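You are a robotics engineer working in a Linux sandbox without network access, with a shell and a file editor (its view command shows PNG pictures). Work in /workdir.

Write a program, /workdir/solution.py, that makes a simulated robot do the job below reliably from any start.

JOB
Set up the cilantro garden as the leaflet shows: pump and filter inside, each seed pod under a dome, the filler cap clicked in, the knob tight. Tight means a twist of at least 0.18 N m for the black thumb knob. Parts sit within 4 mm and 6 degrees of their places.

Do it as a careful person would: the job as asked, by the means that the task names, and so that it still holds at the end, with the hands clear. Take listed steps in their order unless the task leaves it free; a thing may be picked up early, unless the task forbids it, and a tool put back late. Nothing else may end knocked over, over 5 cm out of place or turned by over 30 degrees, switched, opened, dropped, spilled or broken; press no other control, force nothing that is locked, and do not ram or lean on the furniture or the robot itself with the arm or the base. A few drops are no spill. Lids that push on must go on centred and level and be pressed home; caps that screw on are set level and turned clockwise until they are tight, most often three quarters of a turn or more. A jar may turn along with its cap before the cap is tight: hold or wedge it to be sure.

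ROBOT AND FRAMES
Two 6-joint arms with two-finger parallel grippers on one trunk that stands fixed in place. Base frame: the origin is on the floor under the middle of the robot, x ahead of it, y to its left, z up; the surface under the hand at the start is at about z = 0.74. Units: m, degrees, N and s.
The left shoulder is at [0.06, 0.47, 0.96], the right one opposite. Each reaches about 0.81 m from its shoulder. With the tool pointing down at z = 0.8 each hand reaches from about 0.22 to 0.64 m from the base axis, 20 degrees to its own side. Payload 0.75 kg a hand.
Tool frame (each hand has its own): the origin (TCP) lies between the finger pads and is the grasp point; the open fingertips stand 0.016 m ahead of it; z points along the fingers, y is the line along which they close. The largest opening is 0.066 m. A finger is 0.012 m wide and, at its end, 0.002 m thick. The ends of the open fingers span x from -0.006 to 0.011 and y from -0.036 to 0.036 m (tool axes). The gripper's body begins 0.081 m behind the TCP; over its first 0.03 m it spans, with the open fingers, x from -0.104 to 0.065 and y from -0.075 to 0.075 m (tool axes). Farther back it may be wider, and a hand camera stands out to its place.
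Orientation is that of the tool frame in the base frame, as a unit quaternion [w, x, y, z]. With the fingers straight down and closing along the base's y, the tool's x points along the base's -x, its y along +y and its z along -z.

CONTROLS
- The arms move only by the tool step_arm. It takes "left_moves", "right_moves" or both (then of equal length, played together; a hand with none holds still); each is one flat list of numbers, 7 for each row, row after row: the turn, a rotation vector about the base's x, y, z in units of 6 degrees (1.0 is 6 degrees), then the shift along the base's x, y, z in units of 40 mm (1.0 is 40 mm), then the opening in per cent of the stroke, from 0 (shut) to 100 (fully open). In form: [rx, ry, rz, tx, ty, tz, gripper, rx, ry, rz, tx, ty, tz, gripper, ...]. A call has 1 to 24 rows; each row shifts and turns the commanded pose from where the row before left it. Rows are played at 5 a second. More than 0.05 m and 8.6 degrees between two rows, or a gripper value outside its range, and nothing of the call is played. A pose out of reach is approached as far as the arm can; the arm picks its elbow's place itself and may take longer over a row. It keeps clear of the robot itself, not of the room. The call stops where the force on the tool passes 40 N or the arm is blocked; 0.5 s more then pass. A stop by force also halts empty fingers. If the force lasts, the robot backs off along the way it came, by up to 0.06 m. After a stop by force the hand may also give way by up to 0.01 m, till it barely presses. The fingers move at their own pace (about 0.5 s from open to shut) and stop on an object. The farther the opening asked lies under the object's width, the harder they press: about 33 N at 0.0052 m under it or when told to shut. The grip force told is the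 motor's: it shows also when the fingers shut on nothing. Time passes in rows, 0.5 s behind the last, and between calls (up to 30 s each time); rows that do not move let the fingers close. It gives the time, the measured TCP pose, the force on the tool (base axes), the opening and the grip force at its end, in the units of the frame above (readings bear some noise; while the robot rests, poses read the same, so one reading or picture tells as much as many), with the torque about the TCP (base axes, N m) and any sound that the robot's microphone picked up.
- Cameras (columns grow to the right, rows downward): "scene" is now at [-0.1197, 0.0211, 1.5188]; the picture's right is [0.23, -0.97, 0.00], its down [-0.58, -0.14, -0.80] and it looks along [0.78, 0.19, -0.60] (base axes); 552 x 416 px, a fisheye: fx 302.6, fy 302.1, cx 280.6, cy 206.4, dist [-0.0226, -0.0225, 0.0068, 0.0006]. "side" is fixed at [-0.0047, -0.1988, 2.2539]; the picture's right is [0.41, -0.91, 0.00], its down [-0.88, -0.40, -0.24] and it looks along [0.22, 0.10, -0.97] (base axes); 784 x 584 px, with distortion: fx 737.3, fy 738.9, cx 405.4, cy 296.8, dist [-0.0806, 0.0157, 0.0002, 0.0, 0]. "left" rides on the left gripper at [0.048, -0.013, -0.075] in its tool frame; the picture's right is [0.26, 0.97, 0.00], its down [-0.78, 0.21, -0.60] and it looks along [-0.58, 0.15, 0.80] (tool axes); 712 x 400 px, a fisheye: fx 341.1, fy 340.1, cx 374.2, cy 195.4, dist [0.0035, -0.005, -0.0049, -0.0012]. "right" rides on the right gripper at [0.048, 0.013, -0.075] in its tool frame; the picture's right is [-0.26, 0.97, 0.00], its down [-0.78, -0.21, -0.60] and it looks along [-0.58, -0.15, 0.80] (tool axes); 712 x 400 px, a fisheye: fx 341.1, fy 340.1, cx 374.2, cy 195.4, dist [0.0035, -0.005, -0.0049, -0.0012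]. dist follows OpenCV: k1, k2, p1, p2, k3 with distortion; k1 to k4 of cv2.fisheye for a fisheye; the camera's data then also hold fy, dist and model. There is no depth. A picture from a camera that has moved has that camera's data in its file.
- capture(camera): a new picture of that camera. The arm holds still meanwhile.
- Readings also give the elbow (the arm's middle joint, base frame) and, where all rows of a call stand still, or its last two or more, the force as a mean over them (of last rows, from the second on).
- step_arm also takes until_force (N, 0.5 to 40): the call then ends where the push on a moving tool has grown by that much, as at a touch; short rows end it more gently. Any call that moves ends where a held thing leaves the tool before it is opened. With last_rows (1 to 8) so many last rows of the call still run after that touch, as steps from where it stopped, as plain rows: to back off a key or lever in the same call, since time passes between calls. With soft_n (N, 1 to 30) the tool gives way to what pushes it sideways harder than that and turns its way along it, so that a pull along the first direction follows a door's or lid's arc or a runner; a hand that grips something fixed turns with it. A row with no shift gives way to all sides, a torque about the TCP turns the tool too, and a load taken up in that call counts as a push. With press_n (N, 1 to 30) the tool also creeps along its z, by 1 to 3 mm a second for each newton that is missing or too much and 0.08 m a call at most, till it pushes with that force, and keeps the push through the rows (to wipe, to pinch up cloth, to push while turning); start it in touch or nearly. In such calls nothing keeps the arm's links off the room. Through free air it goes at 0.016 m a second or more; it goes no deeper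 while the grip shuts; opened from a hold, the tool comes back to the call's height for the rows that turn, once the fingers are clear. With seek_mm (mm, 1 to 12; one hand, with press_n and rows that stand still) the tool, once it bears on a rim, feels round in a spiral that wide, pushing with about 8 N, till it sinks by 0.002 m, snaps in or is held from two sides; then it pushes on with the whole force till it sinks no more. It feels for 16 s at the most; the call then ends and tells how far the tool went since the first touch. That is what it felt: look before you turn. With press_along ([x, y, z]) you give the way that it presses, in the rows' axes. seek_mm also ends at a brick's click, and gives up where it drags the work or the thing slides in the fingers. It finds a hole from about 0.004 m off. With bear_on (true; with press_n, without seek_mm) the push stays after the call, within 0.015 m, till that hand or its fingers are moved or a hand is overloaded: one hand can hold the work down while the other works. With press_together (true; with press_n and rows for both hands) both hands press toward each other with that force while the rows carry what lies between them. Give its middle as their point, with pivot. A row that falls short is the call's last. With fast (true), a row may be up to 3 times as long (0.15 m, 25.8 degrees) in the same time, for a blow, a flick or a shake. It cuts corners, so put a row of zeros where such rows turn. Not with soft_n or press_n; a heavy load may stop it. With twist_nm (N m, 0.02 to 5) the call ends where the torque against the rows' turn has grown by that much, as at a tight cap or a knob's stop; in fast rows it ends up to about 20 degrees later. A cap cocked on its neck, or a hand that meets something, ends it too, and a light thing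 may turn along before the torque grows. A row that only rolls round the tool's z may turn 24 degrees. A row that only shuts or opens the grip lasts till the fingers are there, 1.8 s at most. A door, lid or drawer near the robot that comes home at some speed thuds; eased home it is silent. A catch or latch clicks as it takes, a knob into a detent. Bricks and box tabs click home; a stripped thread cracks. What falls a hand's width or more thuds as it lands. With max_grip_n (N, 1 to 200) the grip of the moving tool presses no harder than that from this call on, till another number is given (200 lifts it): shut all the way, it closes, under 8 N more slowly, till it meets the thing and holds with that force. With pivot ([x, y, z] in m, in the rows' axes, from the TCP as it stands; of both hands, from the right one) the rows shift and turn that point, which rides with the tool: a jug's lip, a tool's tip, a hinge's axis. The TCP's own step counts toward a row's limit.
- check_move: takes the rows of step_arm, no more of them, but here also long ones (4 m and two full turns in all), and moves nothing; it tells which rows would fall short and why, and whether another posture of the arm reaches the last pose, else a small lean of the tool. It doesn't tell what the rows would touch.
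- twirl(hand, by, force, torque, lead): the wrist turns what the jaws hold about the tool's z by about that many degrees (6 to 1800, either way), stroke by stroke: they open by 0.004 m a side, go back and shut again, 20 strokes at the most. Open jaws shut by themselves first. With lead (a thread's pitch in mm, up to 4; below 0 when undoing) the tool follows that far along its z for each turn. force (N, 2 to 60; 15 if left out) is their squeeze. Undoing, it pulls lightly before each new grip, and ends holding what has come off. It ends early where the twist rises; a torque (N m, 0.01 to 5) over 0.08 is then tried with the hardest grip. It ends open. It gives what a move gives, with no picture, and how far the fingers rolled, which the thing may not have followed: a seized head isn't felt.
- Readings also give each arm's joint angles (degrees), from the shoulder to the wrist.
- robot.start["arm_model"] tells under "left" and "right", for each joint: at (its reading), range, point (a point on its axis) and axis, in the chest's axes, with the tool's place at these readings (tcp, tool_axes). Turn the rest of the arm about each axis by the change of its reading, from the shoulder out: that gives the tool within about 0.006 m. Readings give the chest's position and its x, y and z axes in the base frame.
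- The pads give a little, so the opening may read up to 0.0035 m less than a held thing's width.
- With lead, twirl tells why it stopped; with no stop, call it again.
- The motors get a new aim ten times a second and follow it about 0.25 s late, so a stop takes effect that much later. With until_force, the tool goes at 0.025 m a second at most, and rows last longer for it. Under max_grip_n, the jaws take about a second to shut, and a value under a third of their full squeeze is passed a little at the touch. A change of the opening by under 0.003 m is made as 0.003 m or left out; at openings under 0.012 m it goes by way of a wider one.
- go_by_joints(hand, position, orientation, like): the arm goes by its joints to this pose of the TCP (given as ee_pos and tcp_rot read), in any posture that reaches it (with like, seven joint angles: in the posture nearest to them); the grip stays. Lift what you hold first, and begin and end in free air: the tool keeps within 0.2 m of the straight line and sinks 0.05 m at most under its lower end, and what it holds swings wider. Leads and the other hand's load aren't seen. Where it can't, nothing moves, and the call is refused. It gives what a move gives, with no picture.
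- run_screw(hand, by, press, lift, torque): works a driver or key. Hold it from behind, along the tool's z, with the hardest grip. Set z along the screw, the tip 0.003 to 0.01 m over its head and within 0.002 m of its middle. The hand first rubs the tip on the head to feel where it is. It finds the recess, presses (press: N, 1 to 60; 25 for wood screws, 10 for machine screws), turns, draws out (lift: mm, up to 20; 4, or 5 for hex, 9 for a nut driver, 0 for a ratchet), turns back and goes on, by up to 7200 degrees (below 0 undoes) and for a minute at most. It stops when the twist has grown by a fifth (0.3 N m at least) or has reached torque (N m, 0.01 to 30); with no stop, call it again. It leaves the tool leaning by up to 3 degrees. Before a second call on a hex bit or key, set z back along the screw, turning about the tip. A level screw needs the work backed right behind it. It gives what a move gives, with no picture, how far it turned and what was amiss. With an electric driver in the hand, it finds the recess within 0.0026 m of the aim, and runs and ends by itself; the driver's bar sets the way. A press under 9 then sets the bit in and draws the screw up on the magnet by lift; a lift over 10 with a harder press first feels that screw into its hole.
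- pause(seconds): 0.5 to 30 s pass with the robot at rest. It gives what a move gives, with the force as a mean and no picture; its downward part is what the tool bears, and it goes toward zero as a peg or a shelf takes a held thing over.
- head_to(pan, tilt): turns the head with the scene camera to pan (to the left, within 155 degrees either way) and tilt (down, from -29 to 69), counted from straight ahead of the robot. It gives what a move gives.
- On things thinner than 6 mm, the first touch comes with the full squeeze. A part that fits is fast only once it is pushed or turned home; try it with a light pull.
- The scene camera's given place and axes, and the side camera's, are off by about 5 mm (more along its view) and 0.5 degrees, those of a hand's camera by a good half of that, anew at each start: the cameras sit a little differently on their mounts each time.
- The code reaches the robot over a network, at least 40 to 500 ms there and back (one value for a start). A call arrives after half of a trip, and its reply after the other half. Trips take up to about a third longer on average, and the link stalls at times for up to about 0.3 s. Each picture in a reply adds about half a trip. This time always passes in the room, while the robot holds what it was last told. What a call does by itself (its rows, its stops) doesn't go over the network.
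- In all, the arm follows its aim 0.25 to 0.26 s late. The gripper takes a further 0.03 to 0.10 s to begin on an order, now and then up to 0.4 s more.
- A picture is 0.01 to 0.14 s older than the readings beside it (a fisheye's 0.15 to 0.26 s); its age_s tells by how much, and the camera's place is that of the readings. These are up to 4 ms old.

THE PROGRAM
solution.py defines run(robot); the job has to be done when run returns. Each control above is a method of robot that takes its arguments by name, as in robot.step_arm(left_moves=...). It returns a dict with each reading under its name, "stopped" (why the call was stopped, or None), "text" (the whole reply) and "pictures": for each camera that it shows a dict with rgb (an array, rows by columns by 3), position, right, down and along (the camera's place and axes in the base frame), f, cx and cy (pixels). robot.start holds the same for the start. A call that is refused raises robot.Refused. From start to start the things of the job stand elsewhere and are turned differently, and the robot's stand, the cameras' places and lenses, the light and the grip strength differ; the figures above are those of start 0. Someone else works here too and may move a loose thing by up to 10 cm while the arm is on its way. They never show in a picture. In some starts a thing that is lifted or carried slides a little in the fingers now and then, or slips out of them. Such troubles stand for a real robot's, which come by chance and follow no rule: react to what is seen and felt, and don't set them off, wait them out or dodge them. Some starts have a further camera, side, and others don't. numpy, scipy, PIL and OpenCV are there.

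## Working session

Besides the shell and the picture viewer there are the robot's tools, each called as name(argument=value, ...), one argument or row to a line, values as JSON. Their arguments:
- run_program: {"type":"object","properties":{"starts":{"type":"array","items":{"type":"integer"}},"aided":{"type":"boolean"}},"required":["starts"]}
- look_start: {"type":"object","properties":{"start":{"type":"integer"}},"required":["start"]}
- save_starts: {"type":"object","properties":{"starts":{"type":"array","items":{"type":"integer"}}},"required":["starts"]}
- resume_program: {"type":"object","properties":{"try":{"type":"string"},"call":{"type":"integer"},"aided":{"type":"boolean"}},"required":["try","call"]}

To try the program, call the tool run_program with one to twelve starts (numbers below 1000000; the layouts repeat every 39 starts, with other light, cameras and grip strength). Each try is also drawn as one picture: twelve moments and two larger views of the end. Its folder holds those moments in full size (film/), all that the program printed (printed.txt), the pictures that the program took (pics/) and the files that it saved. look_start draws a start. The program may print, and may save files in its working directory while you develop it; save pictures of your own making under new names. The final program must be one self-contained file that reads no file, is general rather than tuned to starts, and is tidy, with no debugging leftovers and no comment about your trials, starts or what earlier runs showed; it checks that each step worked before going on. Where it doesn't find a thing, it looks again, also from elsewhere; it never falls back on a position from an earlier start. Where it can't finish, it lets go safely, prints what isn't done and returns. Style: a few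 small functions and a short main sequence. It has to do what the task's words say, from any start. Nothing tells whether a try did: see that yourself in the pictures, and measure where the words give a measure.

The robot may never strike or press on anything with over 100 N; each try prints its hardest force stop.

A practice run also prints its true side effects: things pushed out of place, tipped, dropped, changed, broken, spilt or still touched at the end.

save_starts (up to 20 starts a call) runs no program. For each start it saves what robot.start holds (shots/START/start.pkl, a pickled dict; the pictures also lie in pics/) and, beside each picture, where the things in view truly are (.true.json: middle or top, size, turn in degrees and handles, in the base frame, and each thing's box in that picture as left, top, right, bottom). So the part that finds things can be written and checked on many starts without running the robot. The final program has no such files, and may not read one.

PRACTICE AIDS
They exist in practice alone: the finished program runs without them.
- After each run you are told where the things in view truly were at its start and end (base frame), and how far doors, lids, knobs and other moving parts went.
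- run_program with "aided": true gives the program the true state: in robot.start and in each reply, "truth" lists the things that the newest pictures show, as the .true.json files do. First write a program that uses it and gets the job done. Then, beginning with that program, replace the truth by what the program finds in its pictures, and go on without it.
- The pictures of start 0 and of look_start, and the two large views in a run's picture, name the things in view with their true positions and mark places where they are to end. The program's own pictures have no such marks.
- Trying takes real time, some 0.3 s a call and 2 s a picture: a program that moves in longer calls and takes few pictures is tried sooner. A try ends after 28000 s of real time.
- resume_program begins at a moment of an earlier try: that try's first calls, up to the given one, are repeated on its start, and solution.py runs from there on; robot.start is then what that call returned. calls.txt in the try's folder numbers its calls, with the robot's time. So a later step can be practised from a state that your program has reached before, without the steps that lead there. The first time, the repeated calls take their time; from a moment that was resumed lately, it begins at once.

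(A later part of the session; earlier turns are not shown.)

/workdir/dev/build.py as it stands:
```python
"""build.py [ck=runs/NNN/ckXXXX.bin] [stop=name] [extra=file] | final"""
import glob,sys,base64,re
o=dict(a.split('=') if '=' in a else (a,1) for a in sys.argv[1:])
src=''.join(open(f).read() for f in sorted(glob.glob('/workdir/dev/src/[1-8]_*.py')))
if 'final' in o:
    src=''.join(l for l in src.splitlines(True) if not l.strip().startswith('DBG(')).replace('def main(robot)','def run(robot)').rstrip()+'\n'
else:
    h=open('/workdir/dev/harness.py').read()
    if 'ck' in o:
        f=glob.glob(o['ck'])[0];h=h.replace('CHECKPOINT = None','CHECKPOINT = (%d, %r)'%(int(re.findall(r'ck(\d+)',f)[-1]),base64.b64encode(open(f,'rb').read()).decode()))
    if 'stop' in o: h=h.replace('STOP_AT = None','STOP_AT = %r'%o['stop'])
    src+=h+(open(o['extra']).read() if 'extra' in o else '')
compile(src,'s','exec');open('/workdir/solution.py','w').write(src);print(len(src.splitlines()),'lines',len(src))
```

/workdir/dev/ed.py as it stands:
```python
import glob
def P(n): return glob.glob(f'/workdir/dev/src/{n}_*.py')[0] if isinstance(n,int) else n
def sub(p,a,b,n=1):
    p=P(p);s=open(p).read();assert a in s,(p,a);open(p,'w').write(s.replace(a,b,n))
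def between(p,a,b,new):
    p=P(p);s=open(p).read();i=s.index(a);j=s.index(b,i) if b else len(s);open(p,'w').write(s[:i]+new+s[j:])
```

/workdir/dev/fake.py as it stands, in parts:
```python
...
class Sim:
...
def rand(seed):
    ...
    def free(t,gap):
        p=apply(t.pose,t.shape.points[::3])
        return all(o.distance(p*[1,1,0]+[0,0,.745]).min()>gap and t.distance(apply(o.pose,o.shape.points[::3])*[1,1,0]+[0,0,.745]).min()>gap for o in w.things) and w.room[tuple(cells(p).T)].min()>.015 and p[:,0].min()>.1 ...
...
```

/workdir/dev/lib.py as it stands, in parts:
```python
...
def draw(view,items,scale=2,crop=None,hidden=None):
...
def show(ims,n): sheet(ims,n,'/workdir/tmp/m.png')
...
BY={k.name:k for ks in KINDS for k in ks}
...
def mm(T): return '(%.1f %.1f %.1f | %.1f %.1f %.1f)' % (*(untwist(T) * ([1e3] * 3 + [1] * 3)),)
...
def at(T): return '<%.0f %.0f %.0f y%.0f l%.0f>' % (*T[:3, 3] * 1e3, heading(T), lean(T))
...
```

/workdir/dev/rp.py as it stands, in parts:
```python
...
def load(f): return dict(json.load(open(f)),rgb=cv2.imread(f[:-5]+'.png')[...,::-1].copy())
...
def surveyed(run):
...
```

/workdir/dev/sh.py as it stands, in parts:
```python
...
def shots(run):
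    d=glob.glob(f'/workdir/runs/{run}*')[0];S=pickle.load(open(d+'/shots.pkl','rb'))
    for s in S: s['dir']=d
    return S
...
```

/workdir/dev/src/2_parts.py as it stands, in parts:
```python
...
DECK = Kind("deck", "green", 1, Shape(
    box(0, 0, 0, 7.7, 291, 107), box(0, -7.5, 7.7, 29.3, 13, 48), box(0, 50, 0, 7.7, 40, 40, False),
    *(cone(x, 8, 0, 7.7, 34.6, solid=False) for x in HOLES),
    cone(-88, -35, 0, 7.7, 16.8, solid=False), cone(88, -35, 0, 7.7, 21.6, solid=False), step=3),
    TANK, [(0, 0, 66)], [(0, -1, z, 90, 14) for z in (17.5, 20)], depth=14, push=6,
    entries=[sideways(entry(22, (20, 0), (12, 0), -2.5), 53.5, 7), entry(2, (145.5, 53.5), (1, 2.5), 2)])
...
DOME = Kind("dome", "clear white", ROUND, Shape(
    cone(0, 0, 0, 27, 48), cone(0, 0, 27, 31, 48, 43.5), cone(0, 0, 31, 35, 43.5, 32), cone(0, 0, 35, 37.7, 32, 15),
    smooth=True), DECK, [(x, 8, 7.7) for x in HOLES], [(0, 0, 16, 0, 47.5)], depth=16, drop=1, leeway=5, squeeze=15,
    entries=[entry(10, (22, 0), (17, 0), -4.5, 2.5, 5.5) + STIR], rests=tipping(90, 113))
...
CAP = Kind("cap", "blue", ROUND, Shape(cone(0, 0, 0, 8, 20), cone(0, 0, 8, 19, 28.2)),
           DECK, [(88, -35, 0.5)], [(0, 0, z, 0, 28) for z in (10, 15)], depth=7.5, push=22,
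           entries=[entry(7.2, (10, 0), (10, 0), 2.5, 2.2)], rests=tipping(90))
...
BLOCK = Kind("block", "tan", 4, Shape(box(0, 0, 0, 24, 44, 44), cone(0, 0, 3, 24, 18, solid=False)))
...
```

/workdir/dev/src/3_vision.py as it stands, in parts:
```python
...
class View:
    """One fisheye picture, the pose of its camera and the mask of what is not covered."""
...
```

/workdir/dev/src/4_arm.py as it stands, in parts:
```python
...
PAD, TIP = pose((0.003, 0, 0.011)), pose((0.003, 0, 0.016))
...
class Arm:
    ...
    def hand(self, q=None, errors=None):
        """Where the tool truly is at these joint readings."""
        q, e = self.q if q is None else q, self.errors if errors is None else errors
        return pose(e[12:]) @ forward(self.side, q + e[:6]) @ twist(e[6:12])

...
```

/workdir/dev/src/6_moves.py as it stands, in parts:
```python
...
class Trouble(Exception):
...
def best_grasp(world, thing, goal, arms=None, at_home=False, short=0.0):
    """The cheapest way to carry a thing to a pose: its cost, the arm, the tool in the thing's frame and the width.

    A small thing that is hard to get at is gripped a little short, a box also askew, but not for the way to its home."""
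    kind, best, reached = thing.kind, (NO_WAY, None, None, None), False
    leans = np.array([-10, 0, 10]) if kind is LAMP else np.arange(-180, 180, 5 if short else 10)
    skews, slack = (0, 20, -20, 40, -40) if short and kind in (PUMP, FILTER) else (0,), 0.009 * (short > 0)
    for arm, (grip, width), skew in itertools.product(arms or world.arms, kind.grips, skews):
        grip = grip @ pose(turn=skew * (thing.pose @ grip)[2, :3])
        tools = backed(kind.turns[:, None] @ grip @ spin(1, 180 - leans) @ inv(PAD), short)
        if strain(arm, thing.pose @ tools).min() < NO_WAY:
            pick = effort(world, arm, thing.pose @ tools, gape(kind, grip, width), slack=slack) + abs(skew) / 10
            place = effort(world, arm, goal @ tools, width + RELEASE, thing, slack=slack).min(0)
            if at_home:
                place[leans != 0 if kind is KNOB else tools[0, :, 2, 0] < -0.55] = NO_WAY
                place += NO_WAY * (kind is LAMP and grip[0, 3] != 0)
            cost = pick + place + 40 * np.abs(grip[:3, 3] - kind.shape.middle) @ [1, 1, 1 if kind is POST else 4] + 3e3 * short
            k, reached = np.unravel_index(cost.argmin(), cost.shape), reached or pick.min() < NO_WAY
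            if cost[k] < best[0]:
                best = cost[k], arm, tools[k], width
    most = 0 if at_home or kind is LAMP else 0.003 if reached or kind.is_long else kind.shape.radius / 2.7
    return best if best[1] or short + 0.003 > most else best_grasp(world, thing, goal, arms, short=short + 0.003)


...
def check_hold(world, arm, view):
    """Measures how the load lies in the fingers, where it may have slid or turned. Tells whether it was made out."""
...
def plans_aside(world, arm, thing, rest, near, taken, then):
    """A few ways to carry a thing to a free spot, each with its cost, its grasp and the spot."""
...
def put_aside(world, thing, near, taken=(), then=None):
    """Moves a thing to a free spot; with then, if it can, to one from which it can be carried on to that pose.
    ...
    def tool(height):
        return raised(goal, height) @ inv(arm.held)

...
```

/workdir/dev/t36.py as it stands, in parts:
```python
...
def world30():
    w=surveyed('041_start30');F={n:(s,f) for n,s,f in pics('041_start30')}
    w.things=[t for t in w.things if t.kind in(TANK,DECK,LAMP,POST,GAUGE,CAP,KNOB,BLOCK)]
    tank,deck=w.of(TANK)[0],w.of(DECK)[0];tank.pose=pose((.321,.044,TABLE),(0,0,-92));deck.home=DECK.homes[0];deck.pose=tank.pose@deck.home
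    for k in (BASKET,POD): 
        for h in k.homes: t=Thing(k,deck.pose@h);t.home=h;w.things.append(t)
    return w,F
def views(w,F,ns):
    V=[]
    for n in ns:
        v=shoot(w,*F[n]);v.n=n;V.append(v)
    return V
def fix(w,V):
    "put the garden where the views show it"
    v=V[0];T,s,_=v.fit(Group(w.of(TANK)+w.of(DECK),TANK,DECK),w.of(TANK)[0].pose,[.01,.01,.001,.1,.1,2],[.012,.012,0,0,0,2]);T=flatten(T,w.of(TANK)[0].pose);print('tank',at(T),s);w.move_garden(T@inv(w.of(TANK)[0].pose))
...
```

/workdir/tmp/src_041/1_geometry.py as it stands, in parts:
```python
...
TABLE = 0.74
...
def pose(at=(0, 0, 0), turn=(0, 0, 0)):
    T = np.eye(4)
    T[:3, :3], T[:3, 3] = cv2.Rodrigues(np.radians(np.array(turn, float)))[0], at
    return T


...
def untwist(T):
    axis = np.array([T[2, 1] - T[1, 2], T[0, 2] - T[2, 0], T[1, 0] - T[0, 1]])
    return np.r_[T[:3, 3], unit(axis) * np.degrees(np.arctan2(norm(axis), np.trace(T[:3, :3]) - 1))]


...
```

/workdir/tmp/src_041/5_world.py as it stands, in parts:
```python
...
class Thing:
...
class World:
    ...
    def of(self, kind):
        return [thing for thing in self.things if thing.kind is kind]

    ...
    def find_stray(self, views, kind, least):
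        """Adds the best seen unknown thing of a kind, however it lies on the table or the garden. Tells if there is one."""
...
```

```bash
cd /workdir/dev; . ~/.env; cat fake.py | head -70; cat > t39.py <<'E'
from rp import *
w=surveyed('041_start36')
d=max(w.of(DOME),key=lambda t:t.pose[1,3]);w.things=[d]+w.of(CAP)+w.of(BLOCK)
for dx in (0,-.004,-.008,.004,.008):
    d0=d.pose;d.pose=pose((dx,0,0))@d0
    for a in w.arms:
        t=time.time();c,arm,tool,width=best_grasp(w,d,d.pose,[a]);print(dx,a.side,'%.1f'%c,None if tool is None else mm(tool@PAD),'%.1fs'%(time.time()-t))
    d.pose=d0
t=time.time();P=plans_aside(w,w.arms[0],d,DOME.rests[0],np.array([.33,0,.82]),(),None);print(len(P),time.time()-t,[('%.1f'%p[0],at(p[2])) for p in P])
E
OMP_NUM_THREADS=1 python t39.py
```

```text
import lib
from lib import *
from scipy.spatial.transform import Rotation as Rot
class Sim:
    class Refused(Exception): pass
    def __init__(s):
        s.start=FakeRobot.start;s.T={d:forward(d,q_of(s.start,d)) for d in SIGN};s.gap={d:.066 for d in SIGN};s.t=0;s.n=0;s.width=.03
    def reply(s):
        r={'stopped':None,'text':''};s.t+=.8;s.n+=1
        for d in SIGN:
            x,y,z,w=Rot.from_matrix(s.T[d][:3,:3]).as_quat();r.update({d+'_ee_pos':s.T[d][:3,3].copy(),d+'_tcp_rot':[w,x,y,z],d+'_finger_gap':s.gap[d],d+'_force':[0,0,0],d+'_torque':[0,0,0]})
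        return r
    def step_arm(s,**k):
        for d in SIGN:
            for r in np.reshape(k.get(d+'_moves',[]),(-1,7)):
                assert norm(r[:3])*6<=8.6 and norm(r[3:6])*.04<=.05,r
                p=s.T[d][:3,3]+r[3:6]*.04;s.T[d]=pose(turn=r[:3]*6)@s.T[d];s.T[d][:3,3]=p;s.t+=.2;s.gap[d]=r[6]*.00066 or s.width
        return s.reply()
    def capture(s,camera): return s.start
    def pause(s,seconds): s.t+=seconds-.5;return s.reply()
lib.FRICTION=FRICTION*1e-3;lib.FRICTION_BY_REACH=0;lib.STIFFNESS=STIFFNESS*1e3
lib.look=lambda w,a:w.picture(a) if a.load and a.load.kind in (DECK,LAMP,KNOB) else w.robot.pause(.5);lib.locate=lambda w,v,t,loose=0:t.pose;lib.check_hold=lambda w,a,v:1;lib.check_seat=lib.run_down=lambda *a:None;lib.sight_stud=lambda w,v:(0,0,0)
def tg(w):
    for a in w.arms:
        if not a.parked: park(w,a)
lib.track_garden=tg;lib.tighten=lambda a:True;Arm.anchor=lambda s:0
_pick=lib.pick
def pick(w,t,a,tool,width): w.robot.width=width;_pick(w,t,a,tool,width)
lib.pick=pick
def rec(w,t): raise SystemExit
def rec2(w,t):
    if t is not None and t not in w.things and t.kind.is_long: w.things.append(t);print("DRAWN",at(t.pose),end=" ")
    else: raise SystemExit
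lib.recover=rec2
def D(k,*a):
    if k=='plan': print('%s%s%.0f'%(a[0].kind.name[:2],a[1][1].side[0].upper(),a[1][0]) if a[1][1] else a[0].kind.name+'!',end=' ')
    if k=='pull': print('PULL',end=' ')
    if k=='aside': print('ASIDE',a[0],a[3][0],end=' ')
    if k=='route' and (a[2]<.008 or a[3]): print('[rise %.2f bow %.2f clear %.3f beyond %.0f]'%a,end=' ')
lib.DBG=D;lib.diff=lambda *a:0
W=pickle.load(open('../tmp/layouts.pkl','rb'))
def rand(seed):
    r=np.random.default_rng(seed);run=W[int(r.choice(sorted(W)))];w=ck(run+'/../'+run,48);old=w.things;w.things=[];w.gone=[]
    def free(t,gap):
        p=apply(t.pose,t.shape.points[::3])
        return all(o.distance(p*[1,1,0]+[0,0,.745]).min()>gap and t.distance(apply(o.pose,o.shape.points[::3])*[1,1,0]+[0,0,.745]).min()>gap for o in w.things) and w.room[tuple(cells(p).T)].min()>.015 and p[:,0].min()>.17 and w.table[tuple(cells(p).T)].all()
    for t in sorted(old,key=lambda t:[TANK,DECK,BLOCK,LAMP,POST,t.kind].index(t.kind)):
        t.sightings=[];T0=t.pose;k=t.kind
        for n in range(3000):
            if k in (TANK,DECK): t.pose=pose(T0[:3,3]+[*r.uniform(-.025,.025,2),0],(0,0,r.uniform(-6,6)))@pose(-T0[:3,3])@T0 if n<50 else T0
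            else:
                x,y=(r.choice([.3,.35,.4]),r.choice([.2,.2,.25,.3,.35,.4,.45])) if k is BLOCK else (r.uniform(.44,.72),r.uniform(.08,.46)) if k is LAMP else (r.uniform(.36,.55),r.uniform(.13,.43)) if k is POST else (r.uniform(.21,.69),r.uniform(-.65,.15 if r.random()<.4 else -.1)) if k in (BASKET,POD,DOME) else (r.uniform(.21,.71),r.uniform(-.08 if r.random()<.4 else .1,.58))
                rest=k.rests[0];t.pose=pose((x,y,TABLE),(0,0,0 if k is BLOCK else r.uniform(-180,180)))@pose(-apply(rest,k.shape.middle)*[1,1,0])@rest
                if min(norm((t.middle()-shoulder(s))[:2]) for s in SIGN)>(.72 if k.is_long else .745): continue
            if free(t,.025) or k in (TANK,DECK) and n>=50: break
        w.things.append(t)
    return w
def get(a): return rand(int(a[1:])) if a[0]=='r' else ck(W[int(a)]+'/../'+W[int(a)],48)
if __name__=='__main__':
  for a in sys.argv[1:]:
    w=get(a);w.robot=Sim()
    for arm in w.arms: arm.robot=w.robot;arm.parked=False;arm.note(w.robot.start)
    t0=time.time();ok='OK'
    print(a,end=' ')
    try: assemble(w)
    except (SystemExit,Exception) as e: print(repr(e)[:80],end=' ');ok='FAIL';pickle.dump([(t.kind.name,t.pose) for t in w.things],open(f'../tmp/fail_{a}.pkl','wb'))
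    print('=>',ok,a,'calls',w.robot.n,'cpu %.0f'%(time.time()-t0),flush=True)
0 left 31.0 (-4.3 2.5 19.4 | 32.6 121.6 -17.0) 0.0s
0 right 1000.0 None 0.0s
-0.004 left 22.0 (-1.7 1.7 17.7 | 48.6 117.3 -25.3) 0.0s
-0.004 right 1000.0 None 0.0s
-0.008 left 21.6 (-1.7 1.7 17.7 | 48.6 117.3 -25.3) 0.0s
-0.008 right 1000.0 None 0.0s
0.004 left 39.9 (-6.4 3.7 21.2 | 32.6 121.6 -17.0) 0.0s
0.004 right 1000.0 None 0.0s
0.008 left 1000.0 None 0.0s
0.008 right 1000.0 None 0.0s
6 0.47748494148254395 [('28.3', '<320 20 740 y0 l0>'), ('28.5', '<356 44 740 y0 l0>'), ('28.5', '<320 64 740 y0 l0>'), ('28.7', '<360 84 740 y0 l0>'), ('28.7', '<324 104 740 y0 l0>'), ('28.7', '<400 76 740 y0 l0>')]
```

```bash
cd /workdir/dev; . ~/.env; cat > t40.py <<'E'
from t36 import *
w,F=world30();V=views(w,F,(554,551,559));fix(w,V)
for i in (0,1,3): t=Thing(DOME,w.of(DECK)[0].pose@DOME.homes[[0,2,3,1][i]]);t.home=DOME.homes[[0,2,3,1][i]];w.things.append(t)
lib.DBG=lambda k,*a: print(' | '.join(a[0][:5])) if k=='strays' else print(k,a[0],at(a[1]),at(a[2]),a[3]) if k=='aside' else None
print(w.find_stray(V,DOME,.17));d=w.things[-1];print(at(d.pose))
lib.pick=lambda *a: print('pick',a[2].side,mm(a[3]))
def sd(world,arm,spot): d.pose=spot
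lib.set_down=sd
for k in range(3):
    t=time.time()
    try: put_aside(w,d,w.of(DECK)[0].pose[:3,3],then=w.of(DECK)[0].pose@DOME.homes[1]);print('stands');break
    except Trouble as e: print(e,time.time()-t)
    d.pose=pose(d.pose[:3,3]*[1,1,0]+[0,0,TABLE])@DOME.rests[2]
E
OMP_NUM_THREADS=1 python t40.py
```

```text
tank <321 46 740 y-93 l0> 0.6045078936945328
12.3 <409 88 778 y0 l180> | 6.7 <402 75 773 y152 l113> | 6.7 <411 90 740 y0 l0> | 6.5 <409 74 773 y180 l113> | 6.4 <401 100 764 y36 l90>
True
<409 88 778 y0 l180>
aside dome <409 88 778 y0 l180> <464 164 764 y90 l85> left
pick left (8.1 -4.7 9.5 | -51.7 13.9 142.1)
the dome had to be tipped over 9.946956872940063
aside dome <464 164 773 y0 l113> <464 150 747 y0 l18> left
pick left (-2.7 10.0 20.9 | 64.3 83.8 -54.0)
the dome had to be tipped over 34.89523363113403
aside dome <464 150 773 y0 l113> <448 -130 747 y-180 l18> right
pick right (-4.8 17.9 24.1 | 67.4 87.9 -51.7)
the dome had to be tipped over 75.3400628566742
```

```bash
cd /workdir/dev; . ~/.env; python - <<'E'
from ed import *
sub(6,"else kind.shape.radius / 2.7","else kind.grips[0][1] / 4")
E
OMP_NUM_THREADS=1 python t39.py | head -3; (OMP_NUM_THREADS=1 timeout 200 python fake.py 23 > ../tmp/a1.txt 2>&1 &); OMP_NUM_THREADS=1 timeout 200 python fake.py r1; sleep 5; cat ../tmp/a1.txt; ls ../runs | sed 's/.*start//' | sort -n | uniq | tr '\n' ' '
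```

```text
0 left 31.0 (-4.3 2.5 19.4 | 32.6 121.6 -17.0) 0.0s
0 right 1000.0 None 0.0s
-0.004 left 22.0 (-1.7 1.7 17.7 | 48.6 117.3 -25.3) 0.0s
r1 deR3 ASIDE knob l ASIDE pod r PULL PULL PULL puL2 filter! ASIDE filter l fiL3 deL3 baR4 baR2 baR2 baR3 poR4 poR3 poR3 poR3 doR2 doR1 doR1 doL3 gaL6 caL5 poL10 laL3 [rise 0.00 bow 0.12 clear 0.024 beyond 4] knL2 => OK r1 calls 420 cpu 31
0 1 2 3 4 5 6 7 8 9 10 11 12 13 14 15 16 17 18 19 20 21 22 23 24 25 26 27 28 29 30 31 32 33 34 35 36 37 38 39 40 41 42 43 44 45 46 47 48 49 50 51 52 53 55 58 61 62 63 65 79 81 82 86 87 89 94 117 118 119 123 125 126 127 158 159 162 169 175 
```

```bash
cd /workdir/dev; . ~/.env; cat > t41.py <<'E'
"check_hold, old against new, on logged holds"
from rp import *
import re
class A: pass
class W:
    def hidden(s): return None
out=[]
lib.DBG=lambda k,*a: out.append(a[3]) if k=='hold' else None
n=0
for d in sorted(glob.glob('../runs/03[679]_start*')+glob.glob('../runs/040_start*')):
    for s in pickle.load(open(d+'/shots.pkl','rb')):
        m=s['tag'].split()
        if m and m[0]=='hold' and (float(m[-1])<.45 or m[1]=='dome' and np.random.rand()<.25):
            v=View(dict(s['lens'],rgb=cv2.imread(d+'/'+s['file'])[...,::-1].copy()));v.pose=s['pose'];v.bare=v.free=np.unpackbits(s['free'])[:v.free.size].reshape(v.free.shape);S=s['arm']
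            a=A();a.hand=lambda:v.pose@inv(S['mount']);a.held=S['held'];a.load=Thing(BY[m[1]],np.eye(4))
            ok=check_hold(W(),a,v);D=untwist(inv(S['held'])@a.held)
            n+=1
            if not ok or norm(D[3:])>4 or norm(D[:3])>.002 or out[-1]<.35: print(d.split('/')[-1],s['n'],s['tag'],'->',ok,'%.2f'%out[-1],'moved %.1f turned %.0f'%(norm(D[:3])*1e3,norm(D[3:])),flush=True)
print(n)
E
OMP_NUM_THREADS=1 timeout 250 python t41.py
```

```text
036_start16 439 hold dome 0.48 -> True 0.53 moved 3.7 turned 0
036_start17 160 hold filter 0.27 -> True 0.84 moved 8.3 turned 16
036_start18 60 hold deck 0.36 -> True 0.93 moved 8.0 turned 20
036_start81 432 hold dome 0.62 -> True 0.70 moved 2.1 turned 2
036_start81 453 hold dome 0.53 -> True 0.53 moved 3.4 turned 1
036_start89 100 hold dome 0.60 -> True 0.58 moved 2.6 turned 2
036_start89 462 hold dome 0.38 -> True 0.39 moved 6.1 turned 3
036_start89 494 hold dome 0.34 -> True 0.33 moved 0.9 turned 0
036_start89 505 hold dome 0.40 -> True 0.29 moved 0.0 turned 0
037_start118 477 hold dome 0.43 -> True 0.40 moved 8.3 turned 0
037_start20 485 hold dome 0.37 -> True 0.35 moved 0.9 turned 0
037_start20 508 hold dome 0.43 -> True 0.49 moved 1.8 turned 6
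037_start22 388 hold dome 0.63 -> True 0.63 moved 2.3 turned 3
037_start53 511 hold dome 0.68 -> True 0.67 moved 3.5 turned 3
039_start117 117 hold dome 0.52 -> True 0.46 moved 2.1 turned 0
039_start125 437 hold dome 0.38 -> True 0.35 moved 1.4 turned 0
039_start24 427 hold dome 0.63 -> True 0.64 moved 3.5 turned 1
039_start61 434 hold dome 0.67 -> True 0.71 moved 3.5 turned 0
039_start94 557 hold dome 0.59 -> True 0.60 moved 2.0 turned 1
040_start158 206 hold dome 0.64 -> True 0.63 moved 1.8 turned 6
040_start158 574 hold dome 0.69 -> True 0.70 moved 3.4 turned 5
040_start159 1239 hold dome 0.48 -> True 0.51 moved 7.4 turned 2
040_start159 1424 hold dome 0.58 -> True 0.55 moved 3.8 turned 1
040_start169 631 hold dome 0.37 -> True 0.34 moved 0.7 turned 1
040_start65 580 hold dome 0.62 -> True 0.56 moved 3.7 turned 6
040_start65 646 hold dome 0.54 -> True 0.55 moved 3.7 turned 1
040_start65 686 hold dome 0.60 -> True 0.58 moved 5.0 turned 1
040_start65 850 hold dome 0.57 -> True 0.57 moved 4.4 turned 1
74
```

```bash
cd /workdir/dev; . ~/.env; cat ../tmp/a1.txt; cat > t42.py <<'E'
from rp import *
class A: pass
class W:
    def hidden(s): return None
out=[];ims=[]
lib.DBG=lambda k,*a: out.append(a[3]) if k=='hold' else None
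n=0
for d in sorted(glob.glob('../runs/03[679]_start*')+glob.glob('../runs/040_start*')):
    for s in pickle.load(open(d+'/shots.pkl','rb')):
        m=s['tag'].split()
        if m and m[0]=='hold' and m[1]=='dome':
            v=View(dict(s['lens'],rgb=cv2.imread(d+'/'+s['file'])[...,::-1].copy()));v.pose=s['pose'];v.bare=v.free=np.unpackbits(s['free'])[:v.free.size].reshape(v.free.shape);S=s['arm'];H=[]
            for c in (['clear'],['clear','white']):
                DOME.colours=c
                a=A();a.hand=lambda:v.pose@inv(S['mount']);a.held=S['held'];a.load=Thing(BY[m[1]],np.eye(4))
                ok=check_hold(W(),a,v);H.append(a.held)
            D=untwist(inv(H[0])@H[1]);n+=1
            if norm(D[3:])>2 or norm(D[:3])>.001:
                print(d.split('/')[-1],s['n'],s['tag'],'->','%.2f %.2f'%tuple(out[-2:]),'differ %.1f turned %.0f'%(norm(D[:3])*1e3,norm(D[3:])),'from known',['%.1f'%(1e3*norm((h-S['held'])[:3,3])) for h in H],flush=True)
                ims+=[draw(v,[(DOME.shape,a.hand()@h)],1.5,(330,330)) for h in H]
print(n)
show(ims[:24],6)
E
OMP_NUM_THREADS=1 timeout 250 python t42.py
```

```text
23 deR3 ASIDE post l ASIDE cap l ASIDE knob l PULL PULL puL1 filter! ASIDE filter l fiL3 deL3 baR2 baR4 baR2 baR3 poR3 poR4 poR3 poR5 doR1 doR2 doR1 doR1 gaL2 caL2 poL11 lamp! ASIDE lamp l laL3 knL3 => OK 23 calls 441 cpu 47
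036_start89 494 hold dome 0.34 -> 0.34 0.33 differ 2.9 turned 7 from known ['2.5', '0.9']
036_start89 505 hold dome 0.40 -> 0.38 0.29 differ 2.9 turned 3 from known ['2.9', '0.0']
037_start118 510 hold dome 0.65 -> 0.62 0.51 differ 1.8 turned 2 from known ['2.6', '0.9']
037_start118 595 hold dome 0.56 -> 0.54 0.65 differ 6.6 turned 3 from known ['0.3', '6.4']
037_start55 624 hold dome 0.63 -> 0.63 0.57 differ 7.2 turned 1 from known ['8.2', '1.2']
037_start55 639 hold dome 0.59 -> 0.58 0.62 differ 6.7 turned 1 from known ['3.3', '3.4']
037_start55 647 hold dome 0.58 -> 0.57 0.58 differ 8.9 turned 4 from known ['4.5', '4.4']
037_start55 654 hold dome 0.57 -> 0.56 0.60 differ 9.3 turned 7 from known ['4.6', '5.1']
037_start55 662 hold dome 0.55 -> 0.58 0.58 differ 9.3 turned 1 from known ['0.5', '9.8']
039_start119 566 hold dome 0.50 -> 0.51 0.47 differ 3.1 turned 1 from known ['4.4', '1.6']
039_start126 409 hold dome 0.50 -> 0.48 0.58 differ 2.6 turned 6 from known ['0.9', '3.1']
039_start94 577 hold dome 0.46 -> 0.43 0.34 differ 4.5 turned 1 from known ['6.2', '2.0']
040_start62 618 hold dome 0.69 -> 0.68 0.60 differ 3.4 turned 1 from known ['4.1', '0.9']
243
```

View /workdir/tmp/m.png

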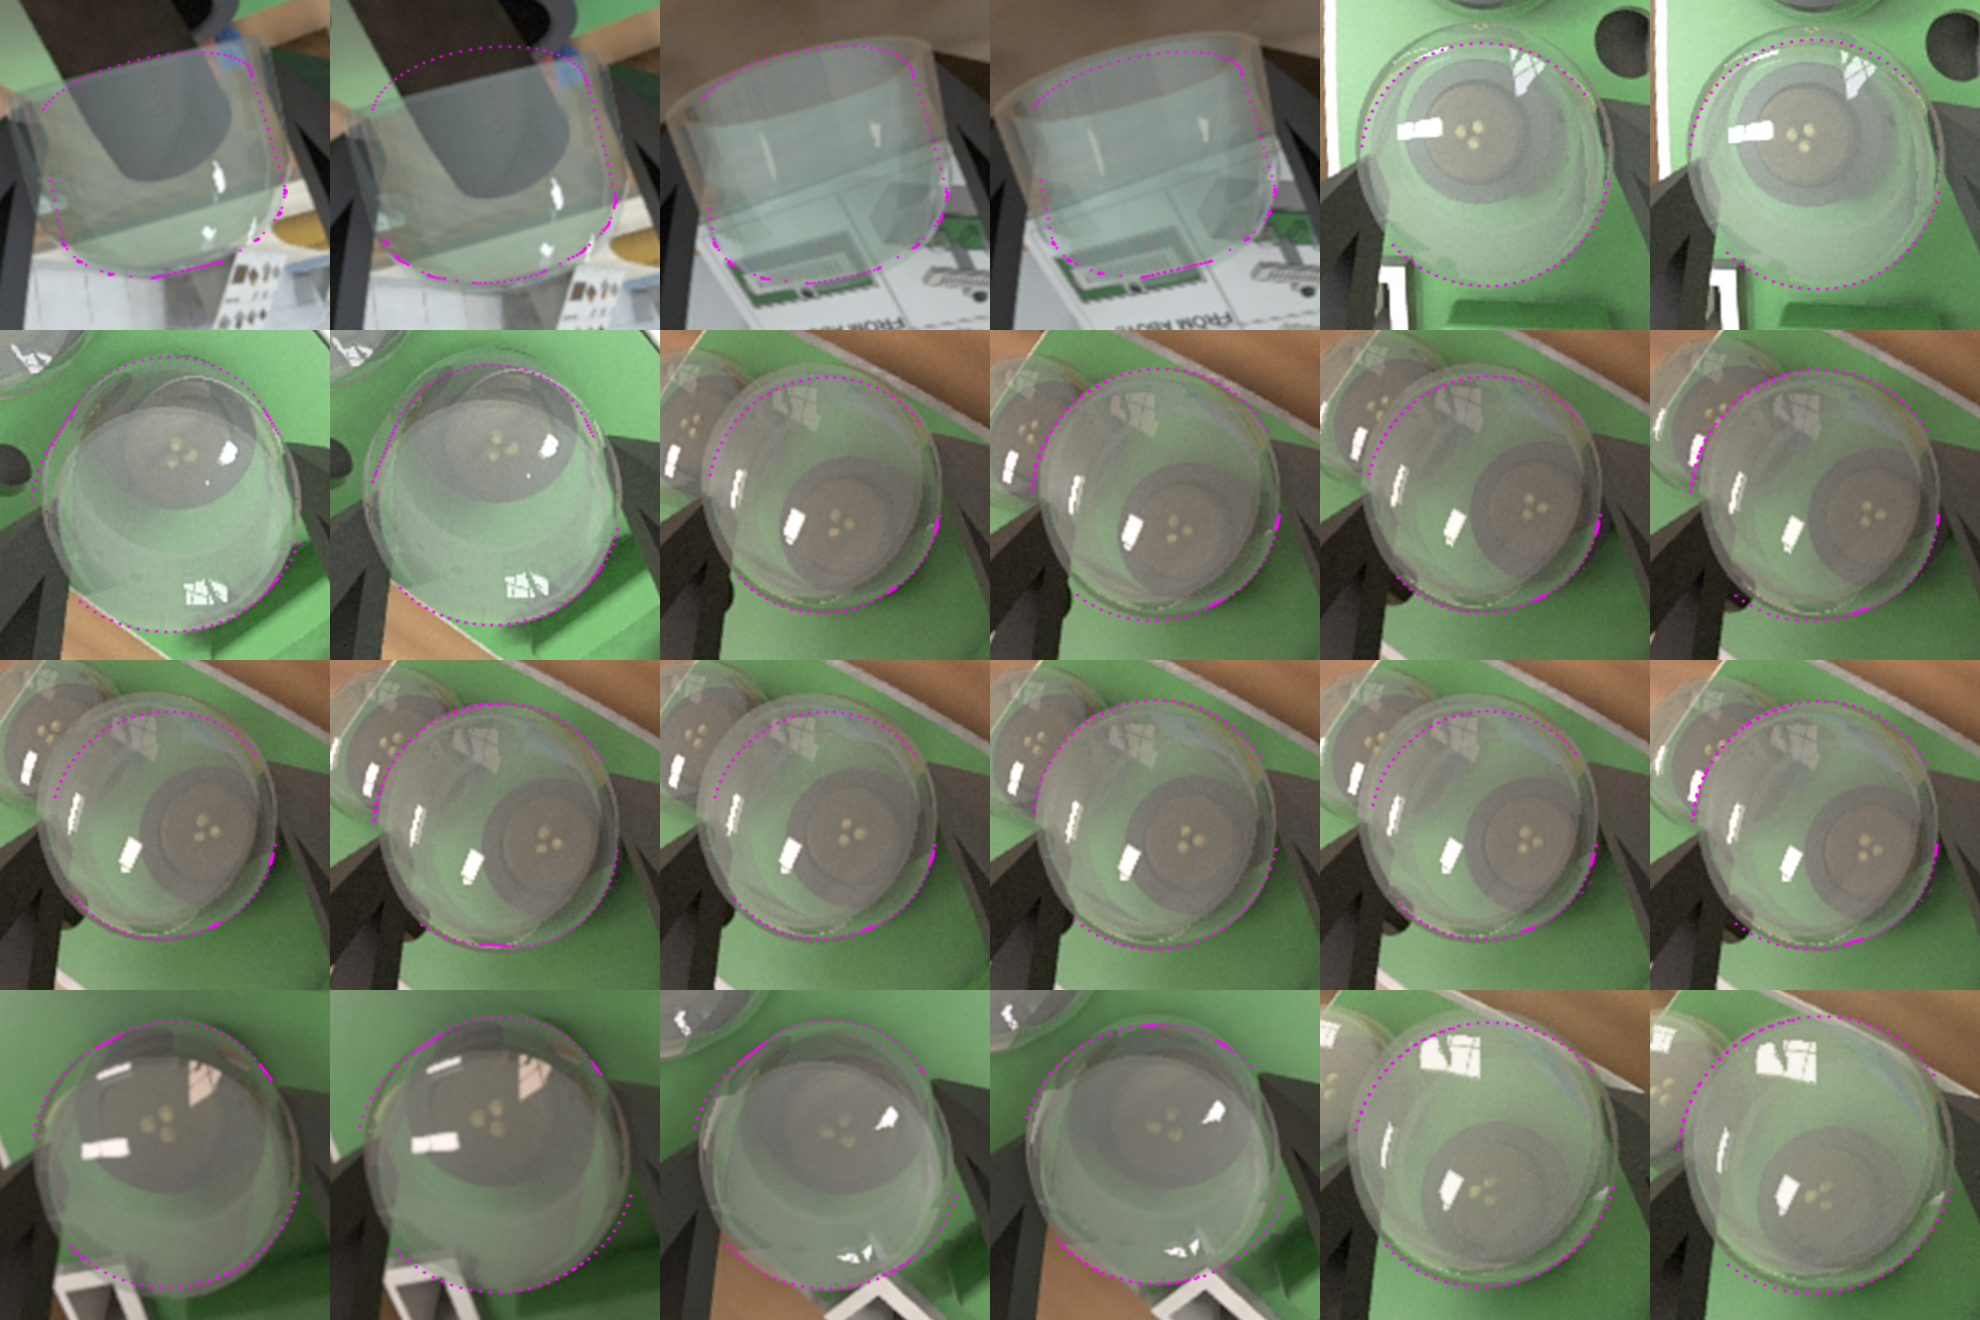

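```bash
cd /workdir/dev; . ~/.env; python build.py final; grep -c DBG ../solution.py; awk 'length>130' ../solution.py | wc -l; python -m pyflakes ../solution.py 2>&1 | head; cp -r src ../tmp/src_042; cp ../solution.py ../tmp/solution_042.py
```

```text
1828 lines 93497
0
0
python3.13: No module named pyflakes
```

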